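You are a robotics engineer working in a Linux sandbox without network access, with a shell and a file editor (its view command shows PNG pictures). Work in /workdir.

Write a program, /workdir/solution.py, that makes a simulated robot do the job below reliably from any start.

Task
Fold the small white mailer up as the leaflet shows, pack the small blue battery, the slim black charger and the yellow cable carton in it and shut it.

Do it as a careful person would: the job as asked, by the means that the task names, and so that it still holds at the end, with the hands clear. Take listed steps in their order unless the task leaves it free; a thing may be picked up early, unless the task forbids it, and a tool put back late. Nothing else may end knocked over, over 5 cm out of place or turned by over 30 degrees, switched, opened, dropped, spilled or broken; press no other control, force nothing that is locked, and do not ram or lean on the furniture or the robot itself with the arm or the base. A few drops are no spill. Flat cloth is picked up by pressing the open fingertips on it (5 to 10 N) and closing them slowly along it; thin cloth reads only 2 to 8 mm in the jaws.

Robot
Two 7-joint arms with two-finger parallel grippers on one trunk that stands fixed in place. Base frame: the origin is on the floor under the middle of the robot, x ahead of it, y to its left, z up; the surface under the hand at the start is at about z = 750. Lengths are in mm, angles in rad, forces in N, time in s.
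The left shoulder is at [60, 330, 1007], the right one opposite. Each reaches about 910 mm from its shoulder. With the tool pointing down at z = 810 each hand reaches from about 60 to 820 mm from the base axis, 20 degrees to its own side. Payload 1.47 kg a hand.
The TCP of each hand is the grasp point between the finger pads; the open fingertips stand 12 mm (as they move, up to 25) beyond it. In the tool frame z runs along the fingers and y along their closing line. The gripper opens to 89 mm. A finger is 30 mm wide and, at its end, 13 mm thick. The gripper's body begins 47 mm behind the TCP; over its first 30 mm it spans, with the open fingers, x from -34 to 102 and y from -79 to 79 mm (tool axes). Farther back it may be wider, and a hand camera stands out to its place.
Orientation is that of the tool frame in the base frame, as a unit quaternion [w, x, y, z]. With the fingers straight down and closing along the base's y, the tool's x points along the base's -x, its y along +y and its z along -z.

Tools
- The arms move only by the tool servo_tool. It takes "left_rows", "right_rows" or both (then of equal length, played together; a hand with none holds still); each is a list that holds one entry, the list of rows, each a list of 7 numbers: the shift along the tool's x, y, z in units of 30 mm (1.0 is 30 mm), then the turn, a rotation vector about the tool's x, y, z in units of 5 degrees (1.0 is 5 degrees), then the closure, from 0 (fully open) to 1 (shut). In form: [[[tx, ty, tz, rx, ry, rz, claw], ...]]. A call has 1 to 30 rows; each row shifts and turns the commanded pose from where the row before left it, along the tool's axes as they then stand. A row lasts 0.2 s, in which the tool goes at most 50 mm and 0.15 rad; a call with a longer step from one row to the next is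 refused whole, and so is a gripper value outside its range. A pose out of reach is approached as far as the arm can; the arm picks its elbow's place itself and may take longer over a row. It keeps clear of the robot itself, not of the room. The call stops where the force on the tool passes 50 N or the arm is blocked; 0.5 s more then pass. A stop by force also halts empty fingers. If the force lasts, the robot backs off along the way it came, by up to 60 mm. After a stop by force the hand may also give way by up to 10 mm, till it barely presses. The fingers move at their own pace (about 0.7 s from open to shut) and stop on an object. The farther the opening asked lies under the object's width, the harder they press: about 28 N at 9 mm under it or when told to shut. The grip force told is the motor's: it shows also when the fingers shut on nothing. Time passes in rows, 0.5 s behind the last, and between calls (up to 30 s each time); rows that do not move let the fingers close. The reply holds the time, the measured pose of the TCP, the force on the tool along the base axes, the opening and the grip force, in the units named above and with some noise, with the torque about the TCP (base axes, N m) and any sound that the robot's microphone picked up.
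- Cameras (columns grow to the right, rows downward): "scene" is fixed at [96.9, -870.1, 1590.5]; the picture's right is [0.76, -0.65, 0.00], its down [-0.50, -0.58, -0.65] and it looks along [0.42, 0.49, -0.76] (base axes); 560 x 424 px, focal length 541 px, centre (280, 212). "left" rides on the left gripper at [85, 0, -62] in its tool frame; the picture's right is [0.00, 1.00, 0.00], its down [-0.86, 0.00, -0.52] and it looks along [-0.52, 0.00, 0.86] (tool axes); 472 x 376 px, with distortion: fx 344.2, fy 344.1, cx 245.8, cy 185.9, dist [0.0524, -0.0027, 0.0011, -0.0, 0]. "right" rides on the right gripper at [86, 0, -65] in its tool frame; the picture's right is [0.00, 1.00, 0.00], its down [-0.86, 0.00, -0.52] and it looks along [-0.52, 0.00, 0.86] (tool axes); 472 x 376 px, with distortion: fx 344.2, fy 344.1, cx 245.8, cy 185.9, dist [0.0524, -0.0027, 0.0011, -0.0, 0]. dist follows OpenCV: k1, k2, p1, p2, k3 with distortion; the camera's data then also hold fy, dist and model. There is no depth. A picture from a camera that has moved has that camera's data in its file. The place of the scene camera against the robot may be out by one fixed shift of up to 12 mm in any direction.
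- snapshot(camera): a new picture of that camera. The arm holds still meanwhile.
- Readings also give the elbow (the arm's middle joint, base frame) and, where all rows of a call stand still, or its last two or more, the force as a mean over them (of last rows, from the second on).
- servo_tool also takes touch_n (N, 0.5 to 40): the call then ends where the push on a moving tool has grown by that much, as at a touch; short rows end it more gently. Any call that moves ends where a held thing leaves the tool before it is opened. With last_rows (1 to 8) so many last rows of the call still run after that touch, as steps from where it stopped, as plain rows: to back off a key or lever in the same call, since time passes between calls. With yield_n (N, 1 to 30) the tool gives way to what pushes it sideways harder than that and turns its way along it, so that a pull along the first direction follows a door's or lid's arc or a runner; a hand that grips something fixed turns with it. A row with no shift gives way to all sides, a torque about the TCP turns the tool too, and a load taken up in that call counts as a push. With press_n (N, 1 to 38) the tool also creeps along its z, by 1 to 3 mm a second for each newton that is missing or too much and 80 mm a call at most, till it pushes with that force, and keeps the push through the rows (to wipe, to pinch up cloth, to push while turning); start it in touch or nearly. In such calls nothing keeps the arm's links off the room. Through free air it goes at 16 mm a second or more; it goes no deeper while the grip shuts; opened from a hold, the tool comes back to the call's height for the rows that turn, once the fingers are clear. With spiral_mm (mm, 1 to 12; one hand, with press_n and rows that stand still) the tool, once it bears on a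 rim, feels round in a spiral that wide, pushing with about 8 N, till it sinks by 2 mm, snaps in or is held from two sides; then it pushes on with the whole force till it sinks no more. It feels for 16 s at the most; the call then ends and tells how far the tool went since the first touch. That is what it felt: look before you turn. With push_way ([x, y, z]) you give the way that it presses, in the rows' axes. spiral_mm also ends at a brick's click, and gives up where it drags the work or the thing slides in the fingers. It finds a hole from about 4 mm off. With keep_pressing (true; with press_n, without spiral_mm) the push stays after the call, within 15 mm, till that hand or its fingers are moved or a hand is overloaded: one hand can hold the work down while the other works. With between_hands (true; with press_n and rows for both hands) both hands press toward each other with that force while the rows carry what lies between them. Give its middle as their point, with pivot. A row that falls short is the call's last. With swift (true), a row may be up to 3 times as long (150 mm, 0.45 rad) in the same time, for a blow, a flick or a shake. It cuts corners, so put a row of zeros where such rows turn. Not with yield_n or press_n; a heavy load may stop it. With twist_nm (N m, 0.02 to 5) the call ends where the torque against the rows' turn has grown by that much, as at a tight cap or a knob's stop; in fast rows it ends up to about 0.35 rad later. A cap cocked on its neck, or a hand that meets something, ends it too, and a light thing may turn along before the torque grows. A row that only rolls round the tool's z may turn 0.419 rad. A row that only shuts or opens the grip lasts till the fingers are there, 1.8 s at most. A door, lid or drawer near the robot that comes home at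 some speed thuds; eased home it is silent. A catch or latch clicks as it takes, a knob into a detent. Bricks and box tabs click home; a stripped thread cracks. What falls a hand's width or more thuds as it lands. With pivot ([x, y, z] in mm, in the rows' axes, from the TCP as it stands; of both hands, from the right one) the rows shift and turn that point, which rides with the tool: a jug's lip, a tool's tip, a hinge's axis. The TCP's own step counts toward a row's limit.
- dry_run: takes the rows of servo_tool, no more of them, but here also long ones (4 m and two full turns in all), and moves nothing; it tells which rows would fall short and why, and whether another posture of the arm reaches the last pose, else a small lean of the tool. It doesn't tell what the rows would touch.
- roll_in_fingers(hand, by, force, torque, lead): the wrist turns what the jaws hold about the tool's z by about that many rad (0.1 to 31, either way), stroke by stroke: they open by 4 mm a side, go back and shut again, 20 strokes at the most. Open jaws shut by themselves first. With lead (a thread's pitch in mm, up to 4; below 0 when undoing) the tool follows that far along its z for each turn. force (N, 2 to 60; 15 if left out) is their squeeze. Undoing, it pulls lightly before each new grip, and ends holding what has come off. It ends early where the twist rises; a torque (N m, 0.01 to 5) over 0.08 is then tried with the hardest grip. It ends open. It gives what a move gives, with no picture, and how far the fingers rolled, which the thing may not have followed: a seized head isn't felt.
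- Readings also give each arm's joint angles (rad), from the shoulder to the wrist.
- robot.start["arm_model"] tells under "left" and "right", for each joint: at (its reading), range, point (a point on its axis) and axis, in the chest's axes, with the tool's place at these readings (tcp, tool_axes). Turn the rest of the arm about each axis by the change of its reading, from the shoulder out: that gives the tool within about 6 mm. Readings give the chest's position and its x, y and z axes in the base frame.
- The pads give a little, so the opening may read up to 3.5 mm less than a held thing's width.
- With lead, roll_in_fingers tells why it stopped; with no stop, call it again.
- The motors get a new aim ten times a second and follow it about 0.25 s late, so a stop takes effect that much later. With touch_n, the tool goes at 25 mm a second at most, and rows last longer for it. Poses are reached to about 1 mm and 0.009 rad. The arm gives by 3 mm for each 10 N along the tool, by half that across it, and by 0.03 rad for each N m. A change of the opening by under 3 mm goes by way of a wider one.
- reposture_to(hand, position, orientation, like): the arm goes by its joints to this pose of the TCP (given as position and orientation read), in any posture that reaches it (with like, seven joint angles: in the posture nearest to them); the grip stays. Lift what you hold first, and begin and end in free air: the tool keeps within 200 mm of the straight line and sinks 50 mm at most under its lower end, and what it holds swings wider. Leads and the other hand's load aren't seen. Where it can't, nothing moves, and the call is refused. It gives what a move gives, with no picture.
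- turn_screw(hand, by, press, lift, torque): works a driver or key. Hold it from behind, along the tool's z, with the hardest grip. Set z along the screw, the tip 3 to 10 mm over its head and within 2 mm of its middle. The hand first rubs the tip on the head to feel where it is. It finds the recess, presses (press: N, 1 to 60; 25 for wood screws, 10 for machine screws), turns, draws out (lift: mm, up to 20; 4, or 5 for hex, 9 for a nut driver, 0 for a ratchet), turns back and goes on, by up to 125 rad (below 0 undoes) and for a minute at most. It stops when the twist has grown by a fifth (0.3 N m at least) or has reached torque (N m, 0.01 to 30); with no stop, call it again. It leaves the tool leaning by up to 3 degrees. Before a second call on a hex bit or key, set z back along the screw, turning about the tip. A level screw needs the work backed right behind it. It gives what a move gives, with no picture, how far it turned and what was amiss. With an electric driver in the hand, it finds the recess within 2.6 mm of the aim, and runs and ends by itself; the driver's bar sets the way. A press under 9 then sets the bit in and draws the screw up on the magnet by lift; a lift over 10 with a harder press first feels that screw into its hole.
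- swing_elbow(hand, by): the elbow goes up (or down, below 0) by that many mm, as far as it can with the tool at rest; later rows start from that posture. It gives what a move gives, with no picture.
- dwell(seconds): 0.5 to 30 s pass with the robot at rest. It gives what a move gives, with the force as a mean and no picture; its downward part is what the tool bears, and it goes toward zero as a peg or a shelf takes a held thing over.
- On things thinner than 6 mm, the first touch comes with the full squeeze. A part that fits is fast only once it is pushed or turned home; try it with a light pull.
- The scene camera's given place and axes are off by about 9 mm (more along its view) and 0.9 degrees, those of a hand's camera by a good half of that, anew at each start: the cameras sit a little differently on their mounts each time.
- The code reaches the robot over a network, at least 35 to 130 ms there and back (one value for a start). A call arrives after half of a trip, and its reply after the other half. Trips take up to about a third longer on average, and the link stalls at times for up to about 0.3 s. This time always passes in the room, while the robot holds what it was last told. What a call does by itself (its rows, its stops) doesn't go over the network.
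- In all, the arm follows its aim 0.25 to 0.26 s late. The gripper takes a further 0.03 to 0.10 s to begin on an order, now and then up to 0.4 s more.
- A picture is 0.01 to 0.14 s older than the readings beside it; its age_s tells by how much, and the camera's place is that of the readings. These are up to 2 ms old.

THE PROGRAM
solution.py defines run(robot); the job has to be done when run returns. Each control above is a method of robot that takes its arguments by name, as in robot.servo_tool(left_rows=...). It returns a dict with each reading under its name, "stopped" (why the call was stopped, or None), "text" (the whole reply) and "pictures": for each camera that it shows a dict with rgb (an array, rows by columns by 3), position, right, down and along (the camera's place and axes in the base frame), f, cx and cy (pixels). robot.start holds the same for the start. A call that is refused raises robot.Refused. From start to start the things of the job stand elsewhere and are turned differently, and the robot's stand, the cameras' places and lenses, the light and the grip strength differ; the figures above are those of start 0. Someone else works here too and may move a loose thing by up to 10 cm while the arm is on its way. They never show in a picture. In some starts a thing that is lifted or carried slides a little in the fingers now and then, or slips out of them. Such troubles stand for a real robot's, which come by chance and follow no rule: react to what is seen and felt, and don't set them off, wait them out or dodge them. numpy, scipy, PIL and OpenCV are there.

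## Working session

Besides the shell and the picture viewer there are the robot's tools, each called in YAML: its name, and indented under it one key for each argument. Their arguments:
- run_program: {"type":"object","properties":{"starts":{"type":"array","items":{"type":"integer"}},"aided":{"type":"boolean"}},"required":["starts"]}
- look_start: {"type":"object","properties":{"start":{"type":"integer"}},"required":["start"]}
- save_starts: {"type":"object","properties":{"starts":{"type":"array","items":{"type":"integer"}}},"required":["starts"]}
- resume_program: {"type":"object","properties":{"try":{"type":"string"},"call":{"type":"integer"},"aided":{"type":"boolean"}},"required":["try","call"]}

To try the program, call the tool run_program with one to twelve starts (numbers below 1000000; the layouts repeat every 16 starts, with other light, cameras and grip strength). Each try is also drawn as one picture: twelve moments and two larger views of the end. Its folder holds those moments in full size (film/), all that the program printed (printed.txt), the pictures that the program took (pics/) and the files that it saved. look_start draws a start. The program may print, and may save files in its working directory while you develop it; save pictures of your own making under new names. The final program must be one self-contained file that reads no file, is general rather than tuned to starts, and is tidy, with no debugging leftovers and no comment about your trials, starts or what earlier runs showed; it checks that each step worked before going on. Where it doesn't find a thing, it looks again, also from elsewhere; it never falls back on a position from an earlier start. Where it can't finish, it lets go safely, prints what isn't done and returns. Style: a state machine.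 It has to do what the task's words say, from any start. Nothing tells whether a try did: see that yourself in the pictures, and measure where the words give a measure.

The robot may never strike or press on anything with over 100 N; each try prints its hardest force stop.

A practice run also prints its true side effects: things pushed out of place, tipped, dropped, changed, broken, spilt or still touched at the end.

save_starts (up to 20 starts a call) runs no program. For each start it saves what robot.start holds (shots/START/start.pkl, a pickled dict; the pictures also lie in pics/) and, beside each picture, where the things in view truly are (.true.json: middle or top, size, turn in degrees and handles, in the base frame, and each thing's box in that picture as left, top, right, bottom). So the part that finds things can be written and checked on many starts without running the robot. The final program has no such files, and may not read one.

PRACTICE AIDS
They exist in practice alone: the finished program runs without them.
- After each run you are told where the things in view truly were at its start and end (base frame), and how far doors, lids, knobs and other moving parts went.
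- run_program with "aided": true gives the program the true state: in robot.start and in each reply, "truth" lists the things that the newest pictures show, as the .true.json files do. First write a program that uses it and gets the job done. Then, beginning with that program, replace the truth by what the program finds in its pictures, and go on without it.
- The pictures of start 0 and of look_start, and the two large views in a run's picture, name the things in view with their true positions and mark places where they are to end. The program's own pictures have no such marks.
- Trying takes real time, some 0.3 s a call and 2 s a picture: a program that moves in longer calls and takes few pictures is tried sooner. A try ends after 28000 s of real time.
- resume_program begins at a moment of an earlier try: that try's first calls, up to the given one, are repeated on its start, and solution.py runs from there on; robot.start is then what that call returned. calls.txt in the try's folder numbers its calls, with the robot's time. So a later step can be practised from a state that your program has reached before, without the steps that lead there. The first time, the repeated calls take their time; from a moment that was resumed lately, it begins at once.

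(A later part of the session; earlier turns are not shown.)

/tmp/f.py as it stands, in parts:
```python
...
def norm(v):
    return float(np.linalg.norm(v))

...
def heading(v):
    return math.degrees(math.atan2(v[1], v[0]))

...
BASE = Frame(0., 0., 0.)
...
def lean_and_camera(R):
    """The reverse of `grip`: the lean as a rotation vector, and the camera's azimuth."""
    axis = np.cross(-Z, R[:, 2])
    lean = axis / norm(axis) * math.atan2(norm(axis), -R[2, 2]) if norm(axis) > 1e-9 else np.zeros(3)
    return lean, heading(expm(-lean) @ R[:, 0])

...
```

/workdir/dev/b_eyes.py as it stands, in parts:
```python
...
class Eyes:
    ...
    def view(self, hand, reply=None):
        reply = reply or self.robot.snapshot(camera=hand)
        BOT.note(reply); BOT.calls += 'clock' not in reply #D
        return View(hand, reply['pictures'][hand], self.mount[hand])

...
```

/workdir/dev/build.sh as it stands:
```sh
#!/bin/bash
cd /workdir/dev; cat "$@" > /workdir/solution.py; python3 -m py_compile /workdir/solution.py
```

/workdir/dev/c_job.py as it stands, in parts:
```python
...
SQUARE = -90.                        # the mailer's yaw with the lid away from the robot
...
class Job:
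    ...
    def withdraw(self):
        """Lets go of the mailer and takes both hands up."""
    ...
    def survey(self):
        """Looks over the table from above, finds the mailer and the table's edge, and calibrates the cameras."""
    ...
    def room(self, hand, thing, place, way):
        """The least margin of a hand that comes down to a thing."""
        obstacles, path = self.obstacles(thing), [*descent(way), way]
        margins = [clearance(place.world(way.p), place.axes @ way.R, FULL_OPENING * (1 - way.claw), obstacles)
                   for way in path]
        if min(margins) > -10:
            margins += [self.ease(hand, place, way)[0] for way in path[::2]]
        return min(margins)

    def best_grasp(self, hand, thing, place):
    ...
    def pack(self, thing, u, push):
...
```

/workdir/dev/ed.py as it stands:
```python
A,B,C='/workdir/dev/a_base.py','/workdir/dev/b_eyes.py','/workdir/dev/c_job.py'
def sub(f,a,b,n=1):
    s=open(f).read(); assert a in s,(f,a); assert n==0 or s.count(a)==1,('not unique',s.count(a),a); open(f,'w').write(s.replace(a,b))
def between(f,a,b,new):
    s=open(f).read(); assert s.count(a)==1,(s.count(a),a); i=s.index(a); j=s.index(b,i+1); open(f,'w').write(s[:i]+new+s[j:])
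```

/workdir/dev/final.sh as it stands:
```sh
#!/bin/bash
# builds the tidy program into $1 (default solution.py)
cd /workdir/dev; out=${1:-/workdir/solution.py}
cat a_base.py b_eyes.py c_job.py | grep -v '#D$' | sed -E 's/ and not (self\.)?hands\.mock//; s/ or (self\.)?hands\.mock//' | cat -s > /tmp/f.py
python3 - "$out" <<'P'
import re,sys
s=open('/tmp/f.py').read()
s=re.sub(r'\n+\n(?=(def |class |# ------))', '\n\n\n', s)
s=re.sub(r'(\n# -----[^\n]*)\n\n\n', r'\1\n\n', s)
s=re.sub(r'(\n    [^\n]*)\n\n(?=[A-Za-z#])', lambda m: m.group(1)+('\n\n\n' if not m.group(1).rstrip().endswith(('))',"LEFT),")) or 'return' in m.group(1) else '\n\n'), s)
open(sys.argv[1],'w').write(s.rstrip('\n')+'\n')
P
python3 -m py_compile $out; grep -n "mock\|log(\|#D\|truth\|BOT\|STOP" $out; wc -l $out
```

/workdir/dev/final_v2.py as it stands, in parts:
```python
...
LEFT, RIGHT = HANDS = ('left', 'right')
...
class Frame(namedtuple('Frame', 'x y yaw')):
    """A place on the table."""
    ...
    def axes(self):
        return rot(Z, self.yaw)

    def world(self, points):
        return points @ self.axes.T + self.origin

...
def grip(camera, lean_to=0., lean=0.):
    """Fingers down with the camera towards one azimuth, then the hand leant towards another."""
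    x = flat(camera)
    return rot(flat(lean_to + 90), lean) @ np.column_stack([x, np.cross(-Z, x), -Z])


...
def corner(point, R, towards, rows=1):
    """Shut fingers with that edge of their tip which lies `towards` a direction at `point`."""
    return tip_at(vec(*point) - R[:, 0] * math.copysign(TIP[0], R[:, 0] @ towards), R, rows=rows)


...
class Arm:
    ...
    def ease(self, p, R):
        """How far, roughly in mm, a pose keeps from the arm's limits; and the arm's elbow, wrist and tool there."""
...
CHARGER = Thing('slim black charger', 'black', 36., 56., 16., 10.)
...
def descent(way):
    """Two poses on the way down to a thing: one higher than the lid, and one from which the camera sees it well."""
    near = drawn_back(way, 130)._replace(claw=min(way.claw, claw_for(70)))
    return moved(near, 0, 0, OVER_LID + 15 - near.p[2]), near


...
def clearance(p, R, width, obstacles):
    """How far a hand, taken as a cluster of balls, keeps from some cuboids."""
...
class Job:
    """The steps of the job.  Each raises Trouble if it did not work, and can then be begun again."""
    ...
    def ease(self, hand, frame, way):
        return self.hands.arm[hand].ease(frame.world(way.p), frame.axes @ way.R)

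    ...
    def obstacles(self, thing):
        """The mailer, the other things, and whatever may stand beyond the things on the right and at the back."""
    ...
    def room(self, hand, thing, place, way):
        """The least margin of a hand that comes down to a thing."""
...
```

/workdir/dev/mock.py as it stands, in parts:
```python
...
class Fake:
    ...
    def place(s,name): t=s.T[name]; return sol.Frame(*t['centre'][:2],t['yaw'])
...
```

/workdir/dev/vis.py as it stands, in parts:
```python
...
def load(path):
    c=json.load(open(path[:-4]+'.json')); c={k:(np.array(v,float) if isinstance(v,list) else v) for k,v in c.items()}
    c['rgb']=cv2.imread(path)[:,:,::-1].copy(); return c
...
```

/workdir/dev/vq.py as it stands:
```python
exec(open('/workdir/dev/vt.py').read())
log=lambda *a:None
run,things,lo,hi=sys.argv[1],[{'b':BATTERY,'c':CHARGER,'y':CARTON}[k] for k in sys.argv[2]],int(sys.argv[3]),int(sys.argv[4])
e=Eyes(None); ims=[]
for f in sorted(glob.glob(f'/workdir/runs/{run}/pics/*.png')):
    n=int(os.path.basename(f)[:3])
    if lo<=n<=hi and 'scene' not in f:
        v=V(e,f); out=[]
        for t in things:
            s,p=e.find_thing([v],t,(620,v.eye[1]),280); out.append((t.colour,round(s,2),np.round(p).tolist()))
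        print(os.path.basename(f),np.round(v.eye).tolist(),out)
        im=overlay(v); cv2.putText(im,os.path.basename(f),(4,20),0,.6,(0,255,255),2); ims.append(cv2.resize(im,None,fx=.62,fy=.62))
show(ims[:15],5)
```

```bash
cd /workdir; echo 165; python3 dev/vq.py 081_start165 b 254 340 | grep left; echo 171; python3 dev/vq.py 081_start171 y 242 300 | grep right; echo 169; python3 dev/vq.py 081_start169 c 258 320 | grep right
```

```text
165
254_left.png [462.0, 170.0, 1126.0] [('blue', 0.79, [591.0, 322.0, 176.0])]
315_left.png [596.0, 445.0, 951.0] [('blue', 0.62, [585.0, 325.0, -2.0])]
327_left.png [463.0, 173.0, 1124.0] [('blue', 0.81, [597.0, 325.0, 152.0])]
334_left.png [649.0, 439.0, 950.0] [('blue', 0.53, [591.0, 332.0, 154.0])]
340_left.png [361.0, 25.0, 1115.0] [('blue', 0.26, [448.0, -55.0, 0.0])]
171
243_right.png [510.0, -135.0, 1129.0] [('yellow', 0.61, [787.0, -374.0, 105.0])]
247_right.png [440.0, -220.0, 1140.0] [('yellow', 0.9, [780.0, -377.0, 102.0])]
253_right.png [694.0, -244.0, 1006.0] [('yellow', 0.21, [791.0, -381.0, 123.0])]
262_right.png [665.0, -143.0, 952.0] [('yellow', 0.44, [806.0, -259.0, -2.0])]
269_right.png [406.0, 15.0, 1117.0] [('yellow', 0.16, [588.0, 280.0, 96.0])]
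274_right.png [405.0, 14.0, 1118.0] [('yellow', 0.16, [610.0, 284.0, 96.0])]
280_right.png [762.0, -351.0, 1004.0] [('yellow', 0.91, [794.0, -393.0, 100.0])]
293_right.png [505.0, -132.0, 1126.0] [('yellow', 0.91, [774.0, -294.0, 87.0])]
296_right.png [650.0, -216.0, 937.0] [('yellow', 0.86, [782.0, -300.0, 86.0])]
169
259_right.png [508.0, -60.0, 1128.0] [('black', 0.85, [740.0, -60.0, 150.0])]
263_right.png [610.0, -59.0, 960.0] [('black', 0.85, [739.0, -64.0, 150.0])]
274_right.png [506.0, -62.0, 1127.0] [('black', 0.81, [811.0, -101.0, 164.0])]
280_right.png [746.0, -93.0, 1004.0] [('black', 0.9, [815.0, -99.0, 160.0])]
291_right.png [508.0, -62.0, 1127.0] [('black', 0.82, [812.0, -102.0, 164.0])]
294_right.png [653.0, -133.0, 960.0] [('black', 0.85, [809.0, -104.0, 159.0])]
304_right.png [505.0, -63.0, 1128.0] [('black', 0.81, [811.0, -102.0, 160.0])]
308_right.png [654.0, -136.0, 961.0] [('black', 0.88, [804.0, -104.0, 158.0])]
319_right.png [637.0, -107.0, 954.0] [('black', 0.9, [693.0, 7.0, 159.0])]
```

View /workdir/pics/a.png

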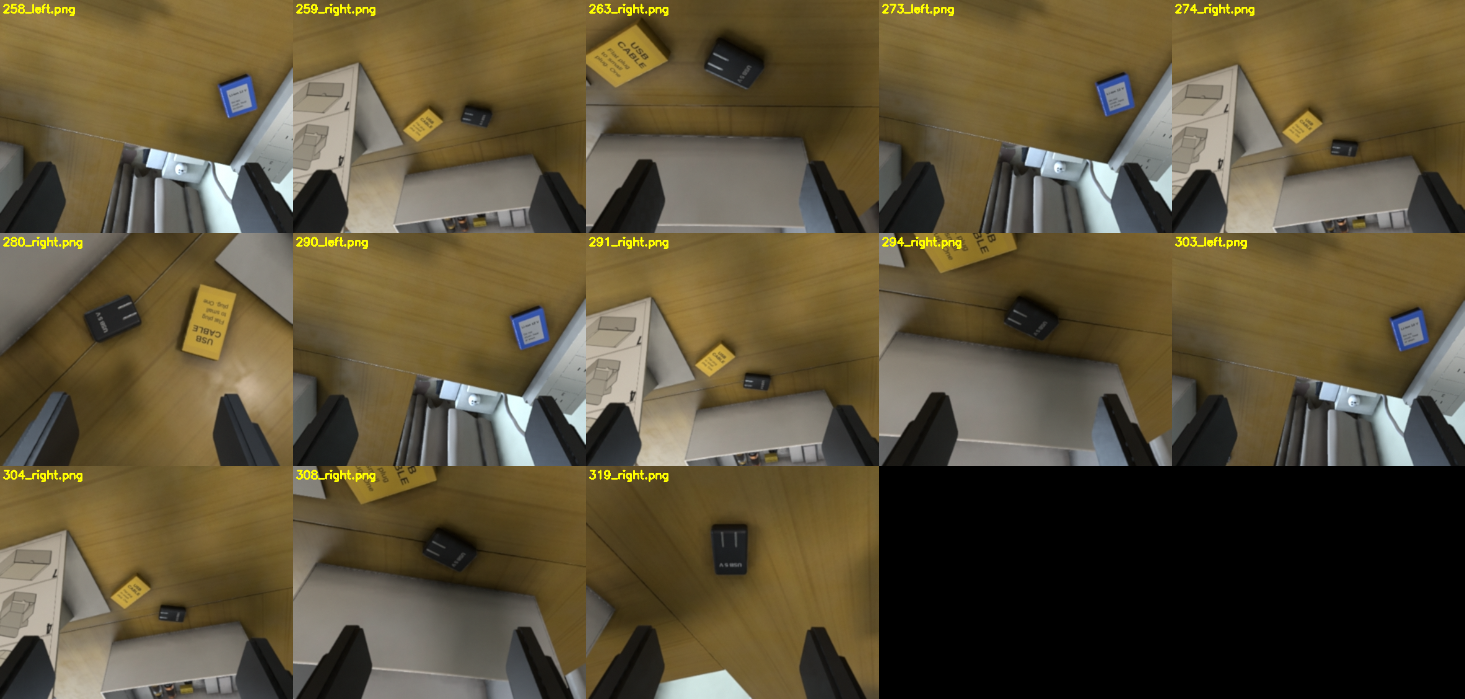

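```bash
cd /workdir; grep -n "snapshot" runs/081_start169/calls.txt | sed -n 14,32p | tr '\n' ';'; echo; sed -n 226,285p runs/081_start169/calls.txt | awk '{printf "%s %s %s; ",$1,$2,$4}'; echo; sed -n '/^class Arm/,/^class Hands/p' dev/a_base.py | grep -v '#D$'; sed -n '/^class Hands/,$p' dev/a_base.py | grep -v '#D$' | sed -n '/    def go(/,$p' | head -190
```

```text
141:141 273.0 s snapshot;178:178 380.4 s snapshot;185:185 389.1 s snapshot;219:219 456.9 s snapshot;220:220 457.0 s snapshot;223:223 465.9 s snapshot;233:233 482.5 s snapshot;234:234 482.6 s snapshot;239:239 496.7 s snapshot;248:248 514.8 s snapshot;249:249 514.8 s snapshot;252:252 524.0 s snapshot;261:261 538.8 s snapshot;262:262 538.9 s snapshot;265:265 547.6 s snapshot;276:276 571.5 s snapshot;282:282 585.7 s snapshot;287:287 600.8 s snapshot;290:290 609.3 s snapshot;
226 472.2 servo_tool; 227 473.5 servo_tool; 228 475.3 servo_tool; 229 476.2 servo_tool; 230 479.0 servo_tool; 231 480.4 servo_tool; 232 482.5 servo_tool; 233 482.5 snapshot; 234 482.6 snapshot; 235 486.5 servo_tool; 236 490.1 servo_tool; 237 495.2 reposture_to; 238 496.7 servo_tool; 239 496.7 snapshot; 240 499.0 servo_tool; 241 501.1 servo_tool; 242 503.4 servo_tool; 243 504.4 servo_tool; 244 506.0 servo_tool; 245 511.1 reposture_to; 246 513.4 servo_tool; 247 514.7 servo_tool; 248 514.8 snapshot; 249 514.8 snapshot; 250 519.4 servo_tool; 251 524.0 servo_tool; 252 524.0 snapshot; 253 526.0 servo_tool; 254 527.0 servo_tool; 255 529.0 servo_tool; 256 531.5 servo_tool; 257 532.4 servo_tool; 258 534.4 servo_tool; 259 536.6 servo_tool; 260 538.8 servo_tool; 261 538.8 snapshot; 262 538.9 snapshot; 263 543.4 servo_tool; 264 547.6 servo_tool; 265 547.6 snapshot; 266 549.6 servo_tool; 267 550.6 servo_tool; 268 552.9 servo_tool; 269 553.8 servo_tool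; 270 554.8 servo_tool; 271 559.5 servo_tool; 272 561.7 servo_tool; 273 563.1 servo_tool; 274 569.5 reposture_to; 275 571.4 servo_tool; 276 571.5 snapshot; 277 573.1 servo_tool; 278 575.6 servo_tool; 279 577.1 servo_tool; 280 579.5 servo_tool; 281 585.6 reposture_to; 282 585.7 snapshot; 283 589.3 servo_tool; 284 593.3 servo_tool; 285 599.3 servo_tool; 
class Arm:
    """Foresees an arm's joint angles: it follows the tool with the least joint motion."""

    def __init__(self, model, chest):
        self.model = {key: np.array(value, float) for key, value in model.items()}
        self.chest = vec(*chest)
        self.shoulder = self.chest + self.model['point'][0]

    def forward(self, q):
        """The tool's position and axes, the joints' points, and the Jacobian."""
        model, R, shift, axes, points = self.model, np.eye(3), self.chest, [], []
        for axis, point, turn in zip(model['axis'], model['point'], q - model['at']):
            axes.append(R @ axis)
            points.append(R @ point + shift)
            step = expm(axis * turn)
            shift, R = shift + R @ (point - step @ point), R @ step
        p, axes, points = R @ model['tcp'] + shift, np.array(axes), np.array(points)
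        return p, R @ model['tool_axes'].T, points, np.r_[np.cross(axes, p - points).T / 300, axes.T]

    def follow(self, q, p, R, joints=np.ones(7)):
        """The joint angles for a pose near by, if only some joints may move."""
        for _ in range(2):
            at, axes, _, J = self.forward(q)
            J = J * joints
            step = J.T @ np.linalg.solve(J @ J.T + 1e-4 * np.eye(6), np.r_[(p - at) / 300, logm(R @ axes.T)])
            q = q + step / max(1., abs(step).max() / 0.5)
        return q

    def posture(self, p, R):
        """The joint angles that suit a pose: the elbow up, and turned inwards where it would stand out."""
        q, level = vec(self.model['at'][0], 0, 0, 1.9, 0, 1.2, 0), vec(1, 1, 0, 1, 1, 1, 1)
        q[0] += math.radians(wrap(heading(p - self.shoulder) - heading(self.forward(q)[0] - self.shoulder))) \
            * self.model['axis'][0, 2]
        at, axes = self.forward(q)[:2]
        (lean, camera), goal_lean = lean_and_camera(axes), lean_and_camera(R)[0]
        for t in (0.25, 0.5, 0.75, 1.):
            q = self.follow(q, at + t * (p - at), expm(lean + t * (goal_lean - lean)) @ grip(camera), level)
        q[6] += logm(self.forward(q)[1].T @ R)[2] * np.sign(self.model['axis'][6] @ self.model['tool_axes'][2])
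        q = self.follow(q, p, R, level)
        q[6] = (q[6] + 3.25) % math.tau - 3.25
        while q[1] < 0 and q[2] < 0.7 and q[6] > -2.9 and abs(self.elbow(q)[1]) > ELBOW_OUT - 35:
            q = self.follow(q + vec(-0.15, 0, 0.15, 0, 0, 0, 0), p, R, level)
        return q

    def ease(self, p, R):
        """How far, roughly in mm, a pose keeps from the arm's limits; and the arm's elbow, wrist and tool there."""
        q = self.posture(p, R)
        at, _, points, _ = self.forward(q)
        wrist = p - WRIST * R[:, 2]
        return min(640 - norm(points[5] - points[0]) - 5 * norm(at - p),
                   300 * (2.93 - q[3]), 200 * (q[5] - 0.15), 150 * (2.95 - abs(q[6])),
                   *(norm((wrist - shoulder)[:2]) - 190 for shoulder in SHOULDER.values())), \
            np.array([points[3], points[5], wrist, p])

    def elbow(self, q):
        return self.forward(q)[2][3]

    def stations(self, start, goal, tolerance):
        """Postures up to `goal`, so close together that the tool keeps to its straight line between them."""
        (p0, R0), (p1, R1) = self.forward(start)[:2], self.forward(goal)[:2]
        middle = (start + goal) / 2
        p, R = self.forward(middle)[:2]
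        along = R0[:, 2] + R1[:, 2]
        tilt, off = np.cross(R[:, 2], along / norm(along)), (p0 + p1) / 2 - p
        if norm(off) + 100 * norm(tilt) < tolerance or abs(goal - start).max() < 0.4:
            return [goal]
        middle = self.follow(middle, p + off, expm(tilt) @ R, vec(1, 1, 0, 1, 1, 1, 1))
        return self.stations(start, middle, tolerance * 1.1) + self.stations(middle, goal, tolerance * 1.1)


class Hands:
    def go(self, ways, step=40., turn=0.13, **options):
        """Plays the hands' ways together.  Returns whether a touch that was asked for ended them."""
        todo = {hand: self.interpolate(self.command[hand], path, step, turn) for hand, path in ways.items() if path}
        remaining = max(map(len, todo.values()), default=0)
        todo = {hand: poses + poses[-1:] * (remaining - len(poses)) for hand, poses in todo.items()}
        while remaining:
            count, before = min(remaining, 30), {hand: (*self.command[hand], self.claw[hand]) for hand in HANDS}
            stopped = self.play({hand: poses[:count] for hand, poses in todo.items()}, **options)
            if stopped and 'held thing' in stopped:
                # Card that glides along a finger is reported as lost; the steps' own checks tell a real loss.
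                row = re.search(r'row (\d+)', self.reading['text'])
                count = min(count, max(1, int(row.group(1)) - 1)) if row else count
                self.take_up({hand: todo[hand][count - 1] if hand in todo else before[hand] for hand in HANDS})
                self.heard += ' lost'
            elif stopped:
                if 'touch_n' in options and 'reach' not in stopped:
                    return True
                raise Trouble(f'the arm stopped ({stopped})')
            todo = {hand: poses[count:] for hand, poses in todo.items()}
            remaining -= count
        return False

    def take_up(self, poses):
        """A stop relaxes both hands; this brings them back to their aims."""
        for _ in range(3):
            stopped = self.play({
                hand: self.interpolate(self.command[hand], [Way(self.frame.local(p), self.frame.axes.T @ R, claw, 4)],
                                       math.inf, math.inf)
                for hand, (p, R, claw) in poses.items()})
            if not stopped:
                return
            if 'held thing' not in stopped:
                break
        raise Trouble(f'the arm stopped ({stopped})')

    def move(self, hand, *ways, **options):
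        return self.go({hand: list(ways)}, **options)

    def in_reach(self, hand, way):
        """The way, shifted level until the wrist is neither too far from its shoulder nor too near either."""
        for name, shoulder in SHOULDER.items():
            x, y, z = self.frame.world(way.p - WRIST * way.R[:, 2]) - shoulder
            distance = math.hypot(x, y)
            allowed = np.clip(distance, 205, math.sqrt(REACH ** 2 - z ** 2) if name == hand else math.inf)
            way = way._replace(p=way.p + (allowed / distance - 1) * vec(x, y, 0) @ self.frame.axes)
        return way

    def wanders(self, hand, ways):
        """Whether the servo would leave the arm in an awkward posture, or swing its elbow out on the way."""
        arm, q = self.arm[hand], self.joints(hand)
        limit = max(ELBOW_OUT, abs(arm.elbow(q)[1]) + 1)
        for p, R, _ in self.interpolate(self.command[hand], ways, *BRISK.values()):
            q = arm.follow(q, p, R)
            if abs(arm.elbow(q)[1]) > limit:
                return True
        return abs(q - arm.posture(p, R)).max() > 0.5

    def by_joints(self, hand, way):
        """Goes to a pose and into the posture that suits it."""
        arm, goal = self.arm[hand], (self.frame.world(way.p), self.frame.axes @ way.R)
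        if abs(way.claw - self.claw[hand]) > 0.01:
            self.move(hand, self.aim(hand)._replace(claw=way.claw))
        height = max(0., min(self.tip(hand)[2], way.p[2]))
        stations = arm.stations(self.joints(hand), arm.posture(*goal), 8 + height / 6)
        for q in stations:
            p, R = goal if q is stations[-1] else arm.forward(q)[:2]
            self.reading = self.robot.reposture_to(
                hand=hand, position=p.tolist(), orientation=np.roll(Rotation.from_matrix(R).as_quat(), 1).tolist(),
                like=np.clip(q, *arm.model['range'].T).tolist())
            self.command[hand] = self.measured(hand)
            if self.reading['stopped']:
                raise Trouble(f"the arm stopped ({self.reading['stopped']})")

    def travel(self, ways):
        """Brisk moves through free air, one hand after the other."""
        for hand, path in ways.items():
            plain = []
            for way in (self.in_reach(hand, way) for way in path):
                if not self.wanders(hand, plain + [way]):
                    plain.append(way)
                    continue
                self.move(hand, *plain, **BRISK)
                plain = []
                try:
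                    self.by_joints(hand, way)
                except self.robot.Refused:
                    plain = [way]
            self.move(hand, *plain, **BRISK)

    def press(self, hand, force):
        """Builds up a downward push in two steps."""
        for share in (0.75, 1.):
            self.move(hand, self.bearing(hand, share * force * Z))
```

```bash
cd /workdir; sed -n '/^def grip(/,/^class Arm/p' dev/a_base.py | grep -v '#D$' | grep -v '^$' | head -150; sed -n '/^def descent/,/^$/p;/^def clearance/,/^$/p;/^def distances/,/^$/p;/^def clenched/,/^$/p' dev/c_job.py; grep -n "^REACH\|^WRIST\|^SHOULDER" dev/a_base.py
```

```text
def grip(camera, lean_to=0., lean=0.):
    """Fingers down with the camera towards one azimuth, then the hand leant towards another."""
    x = flat(camera)
    return rot(flat(lean_to + 90), lean) @ np.column_stack([x, np.cross(-Z, x), -Z])
def lean_and_camera(R):
    """The reverse of `grip`: the lean as a rotation vector, and the camera's azimuth."""
    axis = np.cross(-Z, R[:, 2])
    lean = axis / norm(axis) * math.atan2(norm(axis), -R[2, 2]) if norm(axis) > 1e-9 else np.zeros(3)
    return lean, heading(expm(-lean) @ R[:, 0])
def tip_at(point, R, width=0., rows=1):
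    claw = claw_for(width)
    return Way(vec(*point) - R[:, 2] * tip_length(claw), R, claw, rows)
def corner(point, R, towards, rows=1):
    """Shut fingers with that edge of their tip which lies `towards` a direction at `point`."""
    return tip_at(vec(*point) - R[:, 0] * math.copysign(TIP[0], R[:, 0] @ towards), R, rows=rows)
def viewing(point, R, distance, width=0.):
    """The hand's camera looks at `point` from this distance."""
    return Way(vec(*point) - R @ (CAMERA + distance * GAZE), R, claw_for(width), 1)
def moved(way, *shift):
    return way._replace(p=way.p + vec(*shift))
def drawn_back(way, distance):
    return way._replace(p=way.p - distance * way.R[:, 2])
def turned(way, point, R):
    return way._replace(p=point + R @ (way.p - point), R=R @ way.R)
def slow(way, rows):
    return way._replace(rows=rows)
def mirrored(way, side):
    if side > 0:
        return way
    mirror = np.diag([-1., 1, 1])
    return way._replace(p=mirror @ way.p, R=mirror @ way.R @ np.diag([1., -1, 1]))
# ---------------------------------------------------------------- motion
class Arm:
def clenched(ways):
    return [way._replace(claw=1.) for way in ways]

def descent(way):
    """Two poses on the way down to a thing: one higher than the lid, and one from which the camera sees it well."""
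    near = drawn_back(way, 130)._replace(claw=min(way.claw, claw_for(70)))
    return moved(near, 0, 0, OVER_LID + 15 - near.p[2]), near

def distances(points, cuboid):
    """How far some points lie from a cuboid, which is given by a frame and two corners."""
    frame, low, high = cuboid
    return np.linalg.norm(frame.local(points) - np.clip(frame.local(points), low, high), axis=1)

def clearance(p, R, width, obstacles):
    """How far a hand, taken as a cluster of balls, keeps from some cuboids."""
    finger = (width / 2 + 3, 10, 12), (width / 2 + 16, -28, 13), (62, -60, 17), (62, -85, 16)
    balls = np.array([(0, side * y, z, radius) for side in (-1, 1) for y, z, radius in finger]
                     + [(0, 0, -85, 42), (-38, 0, -105, 22), (0, 0, -150, 48), (0, 0, -215, 48)]
                     + [(85, 0, -68, 21), (65, 0, -112, 18)])
    return min((distances(p + balls[:, :3] @ R.T, cuboid) - balls[:, 3]).min() for cuboid in obstacles)

25:SHOULDER = {LEFT: np.array([60., 330., 1007.]), RIGHT: np.array([60., -330., 1007.])}
30:WRIST = 247.                          # its distance behind the TCP
31:REACH = 680.                          # of the wrist, with the elbow still well bent
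```

```bash
cd /workdir; cat > dev/vr.py <<'E'
import pickle,sys,os,types
src=open('/workdir/dev/final_v2.py').read() if len(sys.argv)<2 else open(sys.argv[1]).read()
exec(src)
start=pickle.load(open('/workdir/shots/9/start.pkl','rb'))
job=Job(types.SimpleNamespace(start=start)); job.edge=380; job.hands.frame=Frame(445,95,-90)
def best(hand,thing,place,cands):
    job.loose={thing:place}; job.fence={thing:min(place.y-40,95-250)}
    ways={(az,lean):corner((0,0,thing.height),grip(az+flip,az,lean),-Z) for az in range(0,360,30) for lean,flip in cands}
    goal=place._replace(x=place.x-100)
    k=max(ways,key=lambda k:min(job.room(hand,thing,p,ways[k]) for p in (place,goal))); w=ways[k]
    cl=min(clearance(place.world(x.p),place.axes@x.R,0,job.obstacles(thing)) for x in (*descent(w),w))
    return f'az{(k[0]+place.yaw)%360:.0f} l{k[1]} c{cl:.0f} e{job.ease(hand,place,w)[0]:.0f}/{job.ease(hand,place,descent(w)[0])[0]:.0f}'
for x in (760,795,815,830):
    for y in (-400,-250,-101,0,90,250,440):
        hand=LEFT if y>95 else RIGHT; p=Frame(x,y,160)
        print(x,y,best(hand,CHARGER,p,((15,0),(25,0),(35,180))).ljust(26),best(hand,CHARGER,p,((15,0),(25,0),(35,180),(52,180))))
E
python3 dev/vr.py
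```

```text
760 -400 az130 l25 c0 e74/70        az130 l52 c27 e104/146
760 -250 az130 l25 c0 e57/41        az130 l52 c24 e78/91
760 -101 az160 l35 c-9 e69/94       az160 l35 c-9 e69/94
760 0 az220 l25 c33 e32/29       az220 l25 c33 e32/29
760 90 az250 l35 c12 e-4/21       az250 l35 c12 e-4/21
760 250 az130 l35 c34 e85/107      az130 l35 c34 e85/107
760 440 az160 l25 c55 e70/88       az160 l52 c64 e59/84
795 -400 az130 l35 c-3 e59/74       az130 l52 c12 e74/116
795 -250 az130 l35 c-3 e38/36       az130 l52 c12 e49/64
795 -101 az160 l35 c-9 e41/67       az160 l35 c-9 e41/67
795 0 az190 l35 c1 e32/81        az190 l35 c1 e32/81
795 90 az220 l35 c5 e-6/46        az220 l35 c5 e-6/46
795 250 az160 l25 c20 e38/28       az160 l25 c20 e38/28
795 440 az160 l25 c20 e53/63       az160 l52 c29 e55/81
815 -400 az160 l15 c-17 e9/1        az130 l52 c-8 e58/99
815 -250 az160 l15 c-17 e4/-6       az130 l52 c-8 e33/49
815 -101 az160 l35 c-9 e24/51       az160 l35 c-9 e24/51
815 0 az190 l35 c-2 e15/64       az190 l35 c-2 e15/64
815 90 az220 l25 c-17 e-309/-167  az220 l52 c7 e2/11
815 250 az190 l25 c0 e44/36        az160 l52 c9 e5/12
815 440 az160 l25 c-0 e34/45       az160 l52 c9 e54/81
830 -400 az160 l25 c-17 e33/30      az160 l52 c-16 e6/17
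830 -250 az160 l25 c-17 e25/38      az160 l52 c-16 e45/70
830 -101 az160 l35 c-12 e12/39      az160 l35 c-12 e12/39
830 0 az190 l35 c-11 e2/52       az190 l35 c-11 e2/52
830 90 az190 l35 c-11 e-192/8     az190 l35 c-11 e-192/8
830 250 az190 l35 c-11 e31/83      az160 l52 c-6 e4/13
830 440 az160 l35 c-12 e45/82      az160 l52 c-6 e53/80
```

```bash
cd /workdir; cat > /tmp/t.py <<'E'
import sys,json,time; sys.argv=sys.argv[:1]
exec(open('/workdir/dev/vr.py').read().split('for x in (760')[0])
for n,xy in (('280',(815,-99)),('294',(809,-104)),('308',(804,-104))):
    c=json.load(open(f'/workdir/runs/081_start169/pics/{n}_right.json')); ax=np.array([c['right'],c['down'],c['along']]).T
    R=ax@np.linalg.inv(np.array([[0,1,0],[-.86,0,-.52],[-.52,0,.86]]).T); R=Rotation.from_matrix(R).as_matrix()
    l,cam=lean_and_camera(R); w=corner((*xy,16),R,-Z); t=time.time()
    print(n,np.degrees(norm(l)).round(),heading(-R[:,2]).__round__(),round(cam),job.ease(RIGHT,BASE,w)[0].round(),round(time.time()-t,4))
E
python3 /tmp/t.py
```

```text
Traceback (most recent call last):
  File "/tmp/t.py", line 7, in <module>
    print(n,np.degrees(norm(l)).round(),heading(-R[:,2]).__round__(),round(cam),job.ease(RIGHT,BASE,w)[0].round(),round(time.time()-t,4))
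                                                                                ^^^^^^^^^^^^^^^^^^^^^^^^^^^^^^^
AttributeError: 'float' object has no attribute 'round'
```

```bash
cd /workdir; sed -i 's/job.ease(RIGHT,BASE,w)\[0\].round()/round(job.ease(RIGHT,BASE,w)[0])/' /tmp/t.py; python3 /tmp/t.py
```

```text
280 35.0 134 -47 -80 0.0104
294 15.0 -169 -170 -38 0.0099
308 15.0 -171 -170 -17 0.0094
```

```bash
cd /workdir; PYTHONPATH=dev python3 - <<'E'
from ed import *
sub(C,"""        if min(margins) > -10:
            margins += [self.ease(hand, place, way)[0] for way in path[::2]]
        return min(margins)
""","""        return min(*margins, *(self.ease(hand, place, way)[0] for way in path[::2]))
""")
E
dev/build.sh a_base.py b_eyes.py c_job.py
for f in runs/0{70,76,79,80}_*/log.txt; do awk -v f=$(basename $(dirname $f)) '/^==/{s=$4" "$5} /\] held/{h=$0} /\] aloft/ && s ~ /side/ {n=split($0,a," "); t=a[n]; match($0,/M\([^)]*\)/); m=substr($0,RSTART,RLENGTH); if (s~/right/) {match($0,/l\([^)]*\)F\([^)]*\)w[0-9.]+/)} else {match($0,/r\([^)]*\)F\([^)]*\)w[0-9.]+/)}; print f,s,t,m,substr($0,RSTART,RLENGTH)}' $f; done > /tmp/al.txt; awk '{print $2,$4}' /tmp/al.txt | sort | uniq -c | tr '\n' ';'; echo; grep -v " t[6-9] \| t1[0-9] \| t-[6-9] \| t-1[0-9] " /tmp/al.txt | head; grep right /tmp/al.txt | tail -8; grep -E "^\[(170|173|175|177|205|208|210)\]" runs/080_start150/log.txt | sed -E 's/ (lbe|lfe|rbe|rfe|liw|riw|low|row|lwt|rwt)=[-0-9]+//g'| cut -c1-150; awk 'NR>160 && NR<262{printf "%s %s %s; ",$1,$2,substr($4,1,4)}' runs/081_start163/calls.txt
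```

```text
     23 left t10;     24 left t9;      1 right t0;     46 right t10;      1 right t2;      1 right t9;
070_start53 right side t2 M(-2 3 5) l(-54 -51 15)F(-1 -1 1)w3.2
080_start150 right side t0 M(0 2 2) l(-51 -52 16)F(-1 -0 1)w3.0
080_start148 right side t10 M(0 -1 20) l(-51 -53 14)F(1 0 -1)w2.8
080_start149 right side t10 M(-2 -0 18) l(-53 -52 16)F(0 -1 -1)w2.9
080_start150 right side t0 M(0 2 2) l(-51 -52 16)F(-1 -0 1)w3.0
080_start150 right side t10 M(1 1 20) l(-51 -51 18)F(-0 1 -0)w2.8
080_start151 right side t10 M(-1 -1 17) l(-52 -53 16)F(2 -1 2)w2.9
080_start152 right side t10 M(2 -0 17) l(-50 -52 14)F(0 0 -0)w2.7
080_start153 right side t10 M(2 3 17) l(-49 -49 17)F(0 -0 -1)w3.3
080_start154 right side t10 M(1 0 18) l(-51 -52 16)F(-0 0 -1)w2.6
[170] pinched t=355 l(-49 -52 8)F(-0 0 2)w3.0 bw=85 fw=86 M(2 -0 1) y-0 t0
[173] held t=358 l(-49 -52 8)F(2 -0 13)w3.0 r(183 -38 191)F(-0 1 -0) bw=85 fw=86 M(3 -0 2) y-0 t0
[175] aloft t=361 l(-51 -52 16)F(-1 -0 1)w3.0 r(252 -19 17)F(0 0 -0) bw=85 fw=86 M(0 2 2) y1 t0
[177] lifted t=364 l(-47 -50 15)F(-4 -4 14)w3.0 r(195 -20 42)F(0 0 0) bw=85 fw=86 M(3 2 2) y1 t0
[205] pinched t=436 l(-49 -52 8)F(-0 -1 3)w2.8 bw=85 fw=86 M(2 0 2) y0 t0
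[208] held t=439 l(-49 -52 8)F(3 1 14)w2.8 r(183 -38 190)F(-2 -1 1) bw=85 fw=86 M(2 0 2) y0 t1
[210] aloft t=442 l(-51 -51 18)F(-0 1 -0)w2.8 r(251 -19 17)F(-0 0 -1) bw=85 fw=86 M(1 1 20) y0 t10
161 316.8 serv; 162 318.0 serv; 163 320.7 serv; 164 322.4 serv; 165 326.7 repo; 166 328.2 repo; 167 329.6 repo; 168 331.2 serv; 169 337.5 repo; 170 338.4 serv; 171 338.5 snap; 172 340.5 serv; 173 342.1 serv; 174 344.7 serv; 175 345.8 serv; 176 346.8 serv; 177 347.6 serv; 178 347.7 snap; 179 350.4 serv; 180 351.4 serv; 181 353.1 serv; 182 354.3 serv; 183 356.5 serv; 184 360.5 serv; 185 364.5 serv; 186 366.4 serv; 187 368.7 serv; 188 371.8 serv; 189 374.2 serv; 190 376.1 serv; 191 402.9 serv; 192 420.6 serv; 193 428.3 serv; 194 450.4 serv; 195 468.0 serv; 196 475.3 serv; 197 497.3 serv; 198 515.0 serv; 199 522.8 serv; 200 525.2 serv; 201 526.7 serv; 202 528.1 serv; 203 528.9 serv; 204 531.5 serv; 205 533.2 serv; 206 535.4 serv; 207 537.0 serv; 208 538.5 repo; 209 539.5 serv; 210 543.7 serv; 211 545.2 repo; 212 546.6 repo; 213 548.9 serv; 214 549.0 snap; 215 551.2 serv; 216 552.8 serv; 217 555.5 serv; 218 556.5 serv; 219 557.5 serv; 220 558.4 serv; 221 558.5 snap; 222 560.4 serv; 223 561.9 repo; 224 563.4 repo; 225 566.1 serv; 226 567.5 serv; 227 571.1 repo; 228 574.8 repo; 229 577.8 serv; 230 580.0 serv; 231 582.1 serv; 232 584.4 serv; 233 587.0 serv; 234 588.4 serv; 235 589.2 serv; 236 592.2 serv; 237 595.1 serv; 238 597.4 serv; 239 598.8 serv; 240 599.8 serv; 241 600.8 serv; 242 601.9 serv; 243 603.1 serv; 244 605.7 serv; 245 606.8 serv; 246 608.0 serv; 247 614.1 repo; 248 616.4 repo; 249 618.8 repo; 250 622.9 repo; 251 624.3 serv; 252 625.8 serv; 253 627.2 serv; 254 627.3 snap; 255 627.5 snap; 256 631.6 serv; 257 637.2 serv; 258 637.3 snap; 259 639.3 serv; 260 640.3 serv; 261 642.6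 serv; 
```

```bash
cd /workdir; dev/final.sh; awk 'length>120' solution.py | wc -l; python3 dev/lint.py solution.py; diff dev/final_v2.py solution.py; cp solution.py dev/final_v3.py
```

```text
1726 /workdir/solution.py
0
1438,1440c1438
<         if min(margins) > -10:
<             margins += [self.ease(hand, place, way)[0] for way in path[::2]]
<         return min(margins)
---
>         return min(*margins, *(self.ease(hand, place, way)[0] for way in path[::2]))
```

run_program:
  starts: [169]

```text
start 169: the program ran to its end; ended at 699 s after 353 calls; force stops 0; side effects: none; picture: runs/082_start169/film.png
truly, at the start (base frame, mm): small white mailer middle [613.0, 115.0, 751.0], turned 3.0 degrees; small blue battery middle [635.0, 436.0, 759.0], turned 129.0 degrees; small white mailer inside top [613.0, 119.0, 753.0], turned 3.0 degrees; slim black charger middle [742.0, -61.0, 758.0], turned -30.0 degrees; yellow cable carton middle [733.0, -169.0, 758.0], turned 28.0 degrees; small white mailer left lid wing middle [504.0, 273.0, 751.0], turned to 0.0 degrees (shut 90.0, open 0.0); small white mailer left back ear middle [501.0, 190.0, 751.0], turned to 0.0 degrees (shut 90.0, open 0.0); small white mailer lid middle [603.0, 280.0, 751.0], turned to -0.0 degrees (shut 90.0, open 0.0); small white mailer left wall top middle [459.0, 106.0, 751.0], turned to -0.0 degrees (shut 90.0, open 0.0); small white mailer left outer wall middle [494.0, 108.0, 751.0], turned to -0.0 degrees (shut 90.0, open 0.0); small white mailer back wall middle [608.0, 198.0, 751.0], turned to -0.0 degrees (shut 90.0, open 0.0); small white mailer left inner wall middle [425.0, 104.0, 751.0], turned to -0.0 degrees (shut 90.0, open 0.0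); small white mailer tuck flap middle [599.0, 357.0, 751.0], turned to -0.0 degrees (shut 90.0, open 0.0); small white mailer left front ear middle [511.0, 28.0, 751.0], turned to -0.0 degrees (shut 90.0, open 0.0); small white mailer right lid wing middle [703.0, 285.0, 751.0], turned to 0.0 degrees (shut 90.0, open 0.0); small white mailer front wall middle [618.0, 33.0, 751.0], turned to 0.0 degrees (shut 90.0, open 0.0)
truly, at the end (base frame, mm): small white mailer left wall top middle [438.0, 172.0, 815.0], turned to 89.8 degrees (shut 90.0, open 0.0); small white mailer left outer wall middle [438.0, 175.0, 783.0], turned to 89.5 degrees (shut 90.0, open 0.0); small white mailer left lid wing middle [441.0, 164.0, 789.0], turned to 89.6 degrees (shut 90.0, open 0.0); small white mailer left inner wall middle [438.0, 168.0, 784.0], turned to 89.6 degrees (shut 90.0, open 0.0); small white mailer left front ear middle [406.0, 172.0, 784.0], turned to 89.4 degrees (shut 90.0, open 0.0); small white mailer right wall top middle [437.0, 1.0, 814.0], turned to 92.0 degrees (shut 90.0, open 0.0); small white mailer lid middle [440.0, 86.0, 812.0], turned to 92.8 degrees (shut 90.0, open 0.0); small white mailer right outer wall middle [437.0, -2.0, 783.0], turned to 89.5 degrees (shut 90.0, open 0.0); small white mailer right lid wing middle [440.0, 9.0, 789.0], turned to 90.0 degrees (shut 90.0, open 0.0); small white mailer right inner wall middle [437.0, 5.0, 784.0], turned to 87.3 degrees (shut 90.0, open 0.0); small white mailer right front ear middle [405.0, 1.0, 784.0], turned to 89.4 degrees (shut 90.0, open 0.0); small white mailer back wall middle [489.0, 86.0, 783.0], turned to 89.8 degrees (shut 90.0, open 0.0); small white mailer tuck flap middle [389.0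, 87.0, 782.0], turned to 86.5 degrees (shut 90.0, open 0.0); small white mailer front wall middle [383.0, 87.0, 783.0], turned to 84.2 degrees (shut 90.0, open 0.0); mailer leaflet middle [689.0, -444.0, 883.0], turned -88.0 degrees
truly, parts that move: small white mailer left lid wing turns from 90 (shut) to 0 (open) degrees: 0 at the start, 0 to 172 on the way, 89.6 at the end; small white mailer left back ear turns from 90 (shut) to 0 (open) degrees: 0 at the start, -49.9 to 172 on the way, 89.4 at the end; small white mailer lid turns from 90 (shut) to 0 (open) degrees: -0 at the start, -5.6 to 92.8 on the way, 92.8 at the end; small white mailer left wall top turns from 90 (shut) to 0 (open) degrees: -0 at the start, -0 to 97.8 on the way, 89.8 at the end; small white mailer left outer wall turns from 90 (shut) to 0 (open) degrees: -0 at the start, -0 to 90.4 on the way, 89.5 at the end; small white mailer back wall turns from 90 (shut) to 0 (open) degrees: -0 at the start, -0 to 155.3 on the way, 89.8 at the end; small white mailer left inner wall turns from 90 (shut) to 0 (open) degrees: -0 at the start, -0 to 109 on the way, 89.6 at the end; small white mailer tuck flap turns from 90 (shut) to 0 (open) degrees: -0 at the start, -0.9 to 112.8 on the way, 86.5 at the end
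The mailer is folded, packed and shut.
```

```bash
cd /workdir; cat > dev/x3.py <<'E'

def run(robot):
    job = Job(robot); hands = job.hands
    for h in HANDS: job.eyes.view(h)
    job.edge = 380; hands.frame = Frame(445, 95, SQUARE); job.home = Frame(450, 90, SQUARE)
    job.angles = {'front': 86., 'back': 86., 'lid': 1., **{f'{h} {n}': 90. for h in HANDS for n in ('outer', 'top', 'inner', 'front ear', 'back ear')}}
    job.survey()
    for _ in range(3):
        try:
            job.pack(CHARGER, -17., -1); print('DONE', job.packed); return
        except (Trouble, robot.Refused) as trouble:
            print('TROUBLE', trouble); job.loose = {}; job.withdraw()
E
dev/build.sh a_base.py b_eyes.py c_job.py x3.py; sed -n 228,236p runs/081_start169/calls.txt
```

```text
228 475.3 s servo_tool
229 476.2 s servo_tool
230 479.0 s servo_tool
231 480.4 s servo_tool
232 482.5 s servo_tool
233 482.5 s snapshot
234 482.6 s snapshot
235 486.5 s servo_tool
236 490.1 s servo_tool
```

resume_program:
  try: "081_start169"
  call: 232
  aided: true

```text
start 169: the program ran to its end; ended at 607 s after 45 calls; force stops 0; side effects: none; picture: runs/083_start169/film.png
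truly, at the start (base frame, mm): small white mailer middle [613.0, 115.0, 751.0], turned 3.0 degrees; small blue battery middle [635.0, 436.0, 759.0], turned 129.0 degrees; small white mailer inside top [613.0, 119.0, 753.0], turned 3.0 degrees; slim black charger middle [742.0, -61.0, 758.0], turned -30.0 degrees; yellow cable carton middle [733.0, -169.0, 758.0], turned 28.0 degrees; small white mailer left lid wing middle [504.0, 273.0, 751.0], turned to 0.0 degrees (shut 90.0, open 0.0); small white mailer left back ear middle [501.0, 190.0, 751.0], turned to 0.0 degrees (shut 90.0, open 0.0); small white mailer lid middle [603.0, 280.0, 751.0], turned to -0.0 degrees (shut 90.0, open 0.0); small white mailer left wall top middle [459.0, 106.0, 751.0], turned to -0.0 degrees (shut 90.0, open 0.0); small white mailer left outer wall middle [494.0, 108.0, 751.0], turned to -0.0 degrees (shut 90.0, open 0.0); small white mailer back wall middle [608.0, 198.0, 751.0], turned to -0.0 degrees (shut 90.0, open 0.0); small white mailer left inner wall middle [425.0, 104.0, 751.0], turned to -0.0 degrees (shut 90.0, open 0.0); small white mailer tuck flap middle [599.0, 357.0, 751.0], turned to -0.0 degrees (shut 90.0, open 0.0); small white mailer left front ear middle [511.0, 28.0, 751.0], turned to -0.0 degrees (shut 90.0, open 0.0); small white mailer right lid wing middle [703.0, 285.0, 751.0], turned to 0.0 degrees (shut 90.0, open 0.0); small white mailer front wall middle [618.0, 33.0, 751.0], turned to 0.0 degrees (shut 90.0, open 0.0)
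truly, at the end (base frame, mm): small white mailer middle [439.0, 87.0, 751.0], turned -89.0 degrees; small blue battery middle [635.0, 436.0, 759.0], turned 129.0 degrees; small white mailer inside top [443.0, 88.0, 753.0], turned -89.0 degrees; slim black charger middle [443.0, 140.0, 761.0], turned -89.0 degrees; yellow cable carton middle [733.0, -169.0, 758.0], turned 28.0 degrees; small white mailer tuck flap middle [497.0, 89.0, 942.0], turned to 1.0 degrees (shut 90.0, open 0.0); small white mailer lid middle [495.0, 89.0, 864.0], turned to 0.9 degrees (shut 90.0, open 0.0); small white mailer right lid wing middle [497.0, -12.0, 864.0], turned to 0.2 degrees (shut 90.0, open 0.0); small white mailer left lid wing middle [493.0, 189.0, 864.0], turned to 1.2 degrees (shut 90.0, open 0.0); small white mailer right wall top middle [441.0, 2.0, 814.0], turned to 90.6 degrees (shut 90.0, open 0.0); small white mailer left wall top middle [437.0, 173.0, 814.0], turned to 91.2 degrees (shut 90.0, open 0.0); small white mailer back wall middle [492.0, 88.0, 783.0], turned to 87.4 degrees (shut 90.0, open 0.0); small white mailer front wall middle [385.0, 86.0, 783.0], turned to 85.5 degrees (shut 90.0, open 0.0); small white mailer right inner wall middle [441.0, 6.0, 784.0], turned to 88.8 degrees (shut 90.0, open 0.0); small white mailer right outer wall middle [441.0, -1.0, 783.0], turned to 89.5 degrees (shut 90.0, open 0.0); small white mailer left inner wall middle [438.0, 169.0, 784.0], turned to 88.1 degrees (shut 90.0, open 0.0)
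truly, parts that move: small white mailer left lid wing turns from 90 (shut) to 0 (open) degrees: 0 at the start, 0 to 1.3 on the way, 1.2 at the end; small white mailer left back ear turns from 90 (shut) to 0 (open) degrees: 0 at the start, -53.1 to 172 on the way, 89.4 at the end; small white mailer lid turns from 90 (shut) to 0 (open) degrees: -0 at the start, -2.7 to 8.5 on the way, 0.9 at the end; small white mailer left wall top turns from 90 (shut) to 0 (open) degrees: -0 at the start, -0 to 97.7 on the way, 91.2 at the end; small white mailer left outer wall turns from 90 (shut) to 0 (open) degrees: -0 at the start, -0 to 90.4 on the way, 89.5 at the end; small white mailer back wall turns from 90 (shut) to 0 (open) degrees: -0 at the start, -0 to 156.2 on the way, 87.4 at the end; small white mailer left inner wall turns from 90 (shut) to 0 (open) degrees: -0 at the start, -0 to 108.3 on the way, 88.1 at the end; small white mailer tuck flap turns from 90 (shut) to 0 (open) degrees: -0 at the start, -0 to 3 on the way, 1 at the end
DONE {Thing(name='slim black charger', colour='black', width=36.0, length=56.0, height=16.0, label=10.0): Frame(x=np.float64(-52.96303816662181), y=np.float64(3.5939655202799696), yaw=np.float64(0.8576748713098254))}
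```

```bash
cd /workdir; grep -E "saw slim|drag|grasp|TROUBLE" runs/083_start169/log.txt | cut -c1-110; cp dev/final_v3.py solution.py; cmp solution.py dev/final_v3.py && echo restored
```

```text
   [20] saw slim black charger 0.82 [811.0, -102.0, 160.0] err 0 -2 2
drag slim black charger [ 811. -102.  160.] [685.   4. 160.] 1.8973721333225022 [-17, 7]
   [23] saw slim black charger 0.87 [807.0, -103.0, 160.0] err -4 -3 2
[29] dragged t=566 r(85 258 22)F(1 0 10) bw=87 low=90 lwt=91 rbe=89 riw=89 row=90 rwt=91 M(-1 1 1) y-0 t0
grasp slim black charger 10 -110
   [34] saw slim black charger 0.91 [686.0, 4.0, 159.0] err 2 -3 1
   [45] saw slim black charger 0.92 [442.0, 139.0, 92.0] err -1 -1 0
restored
```

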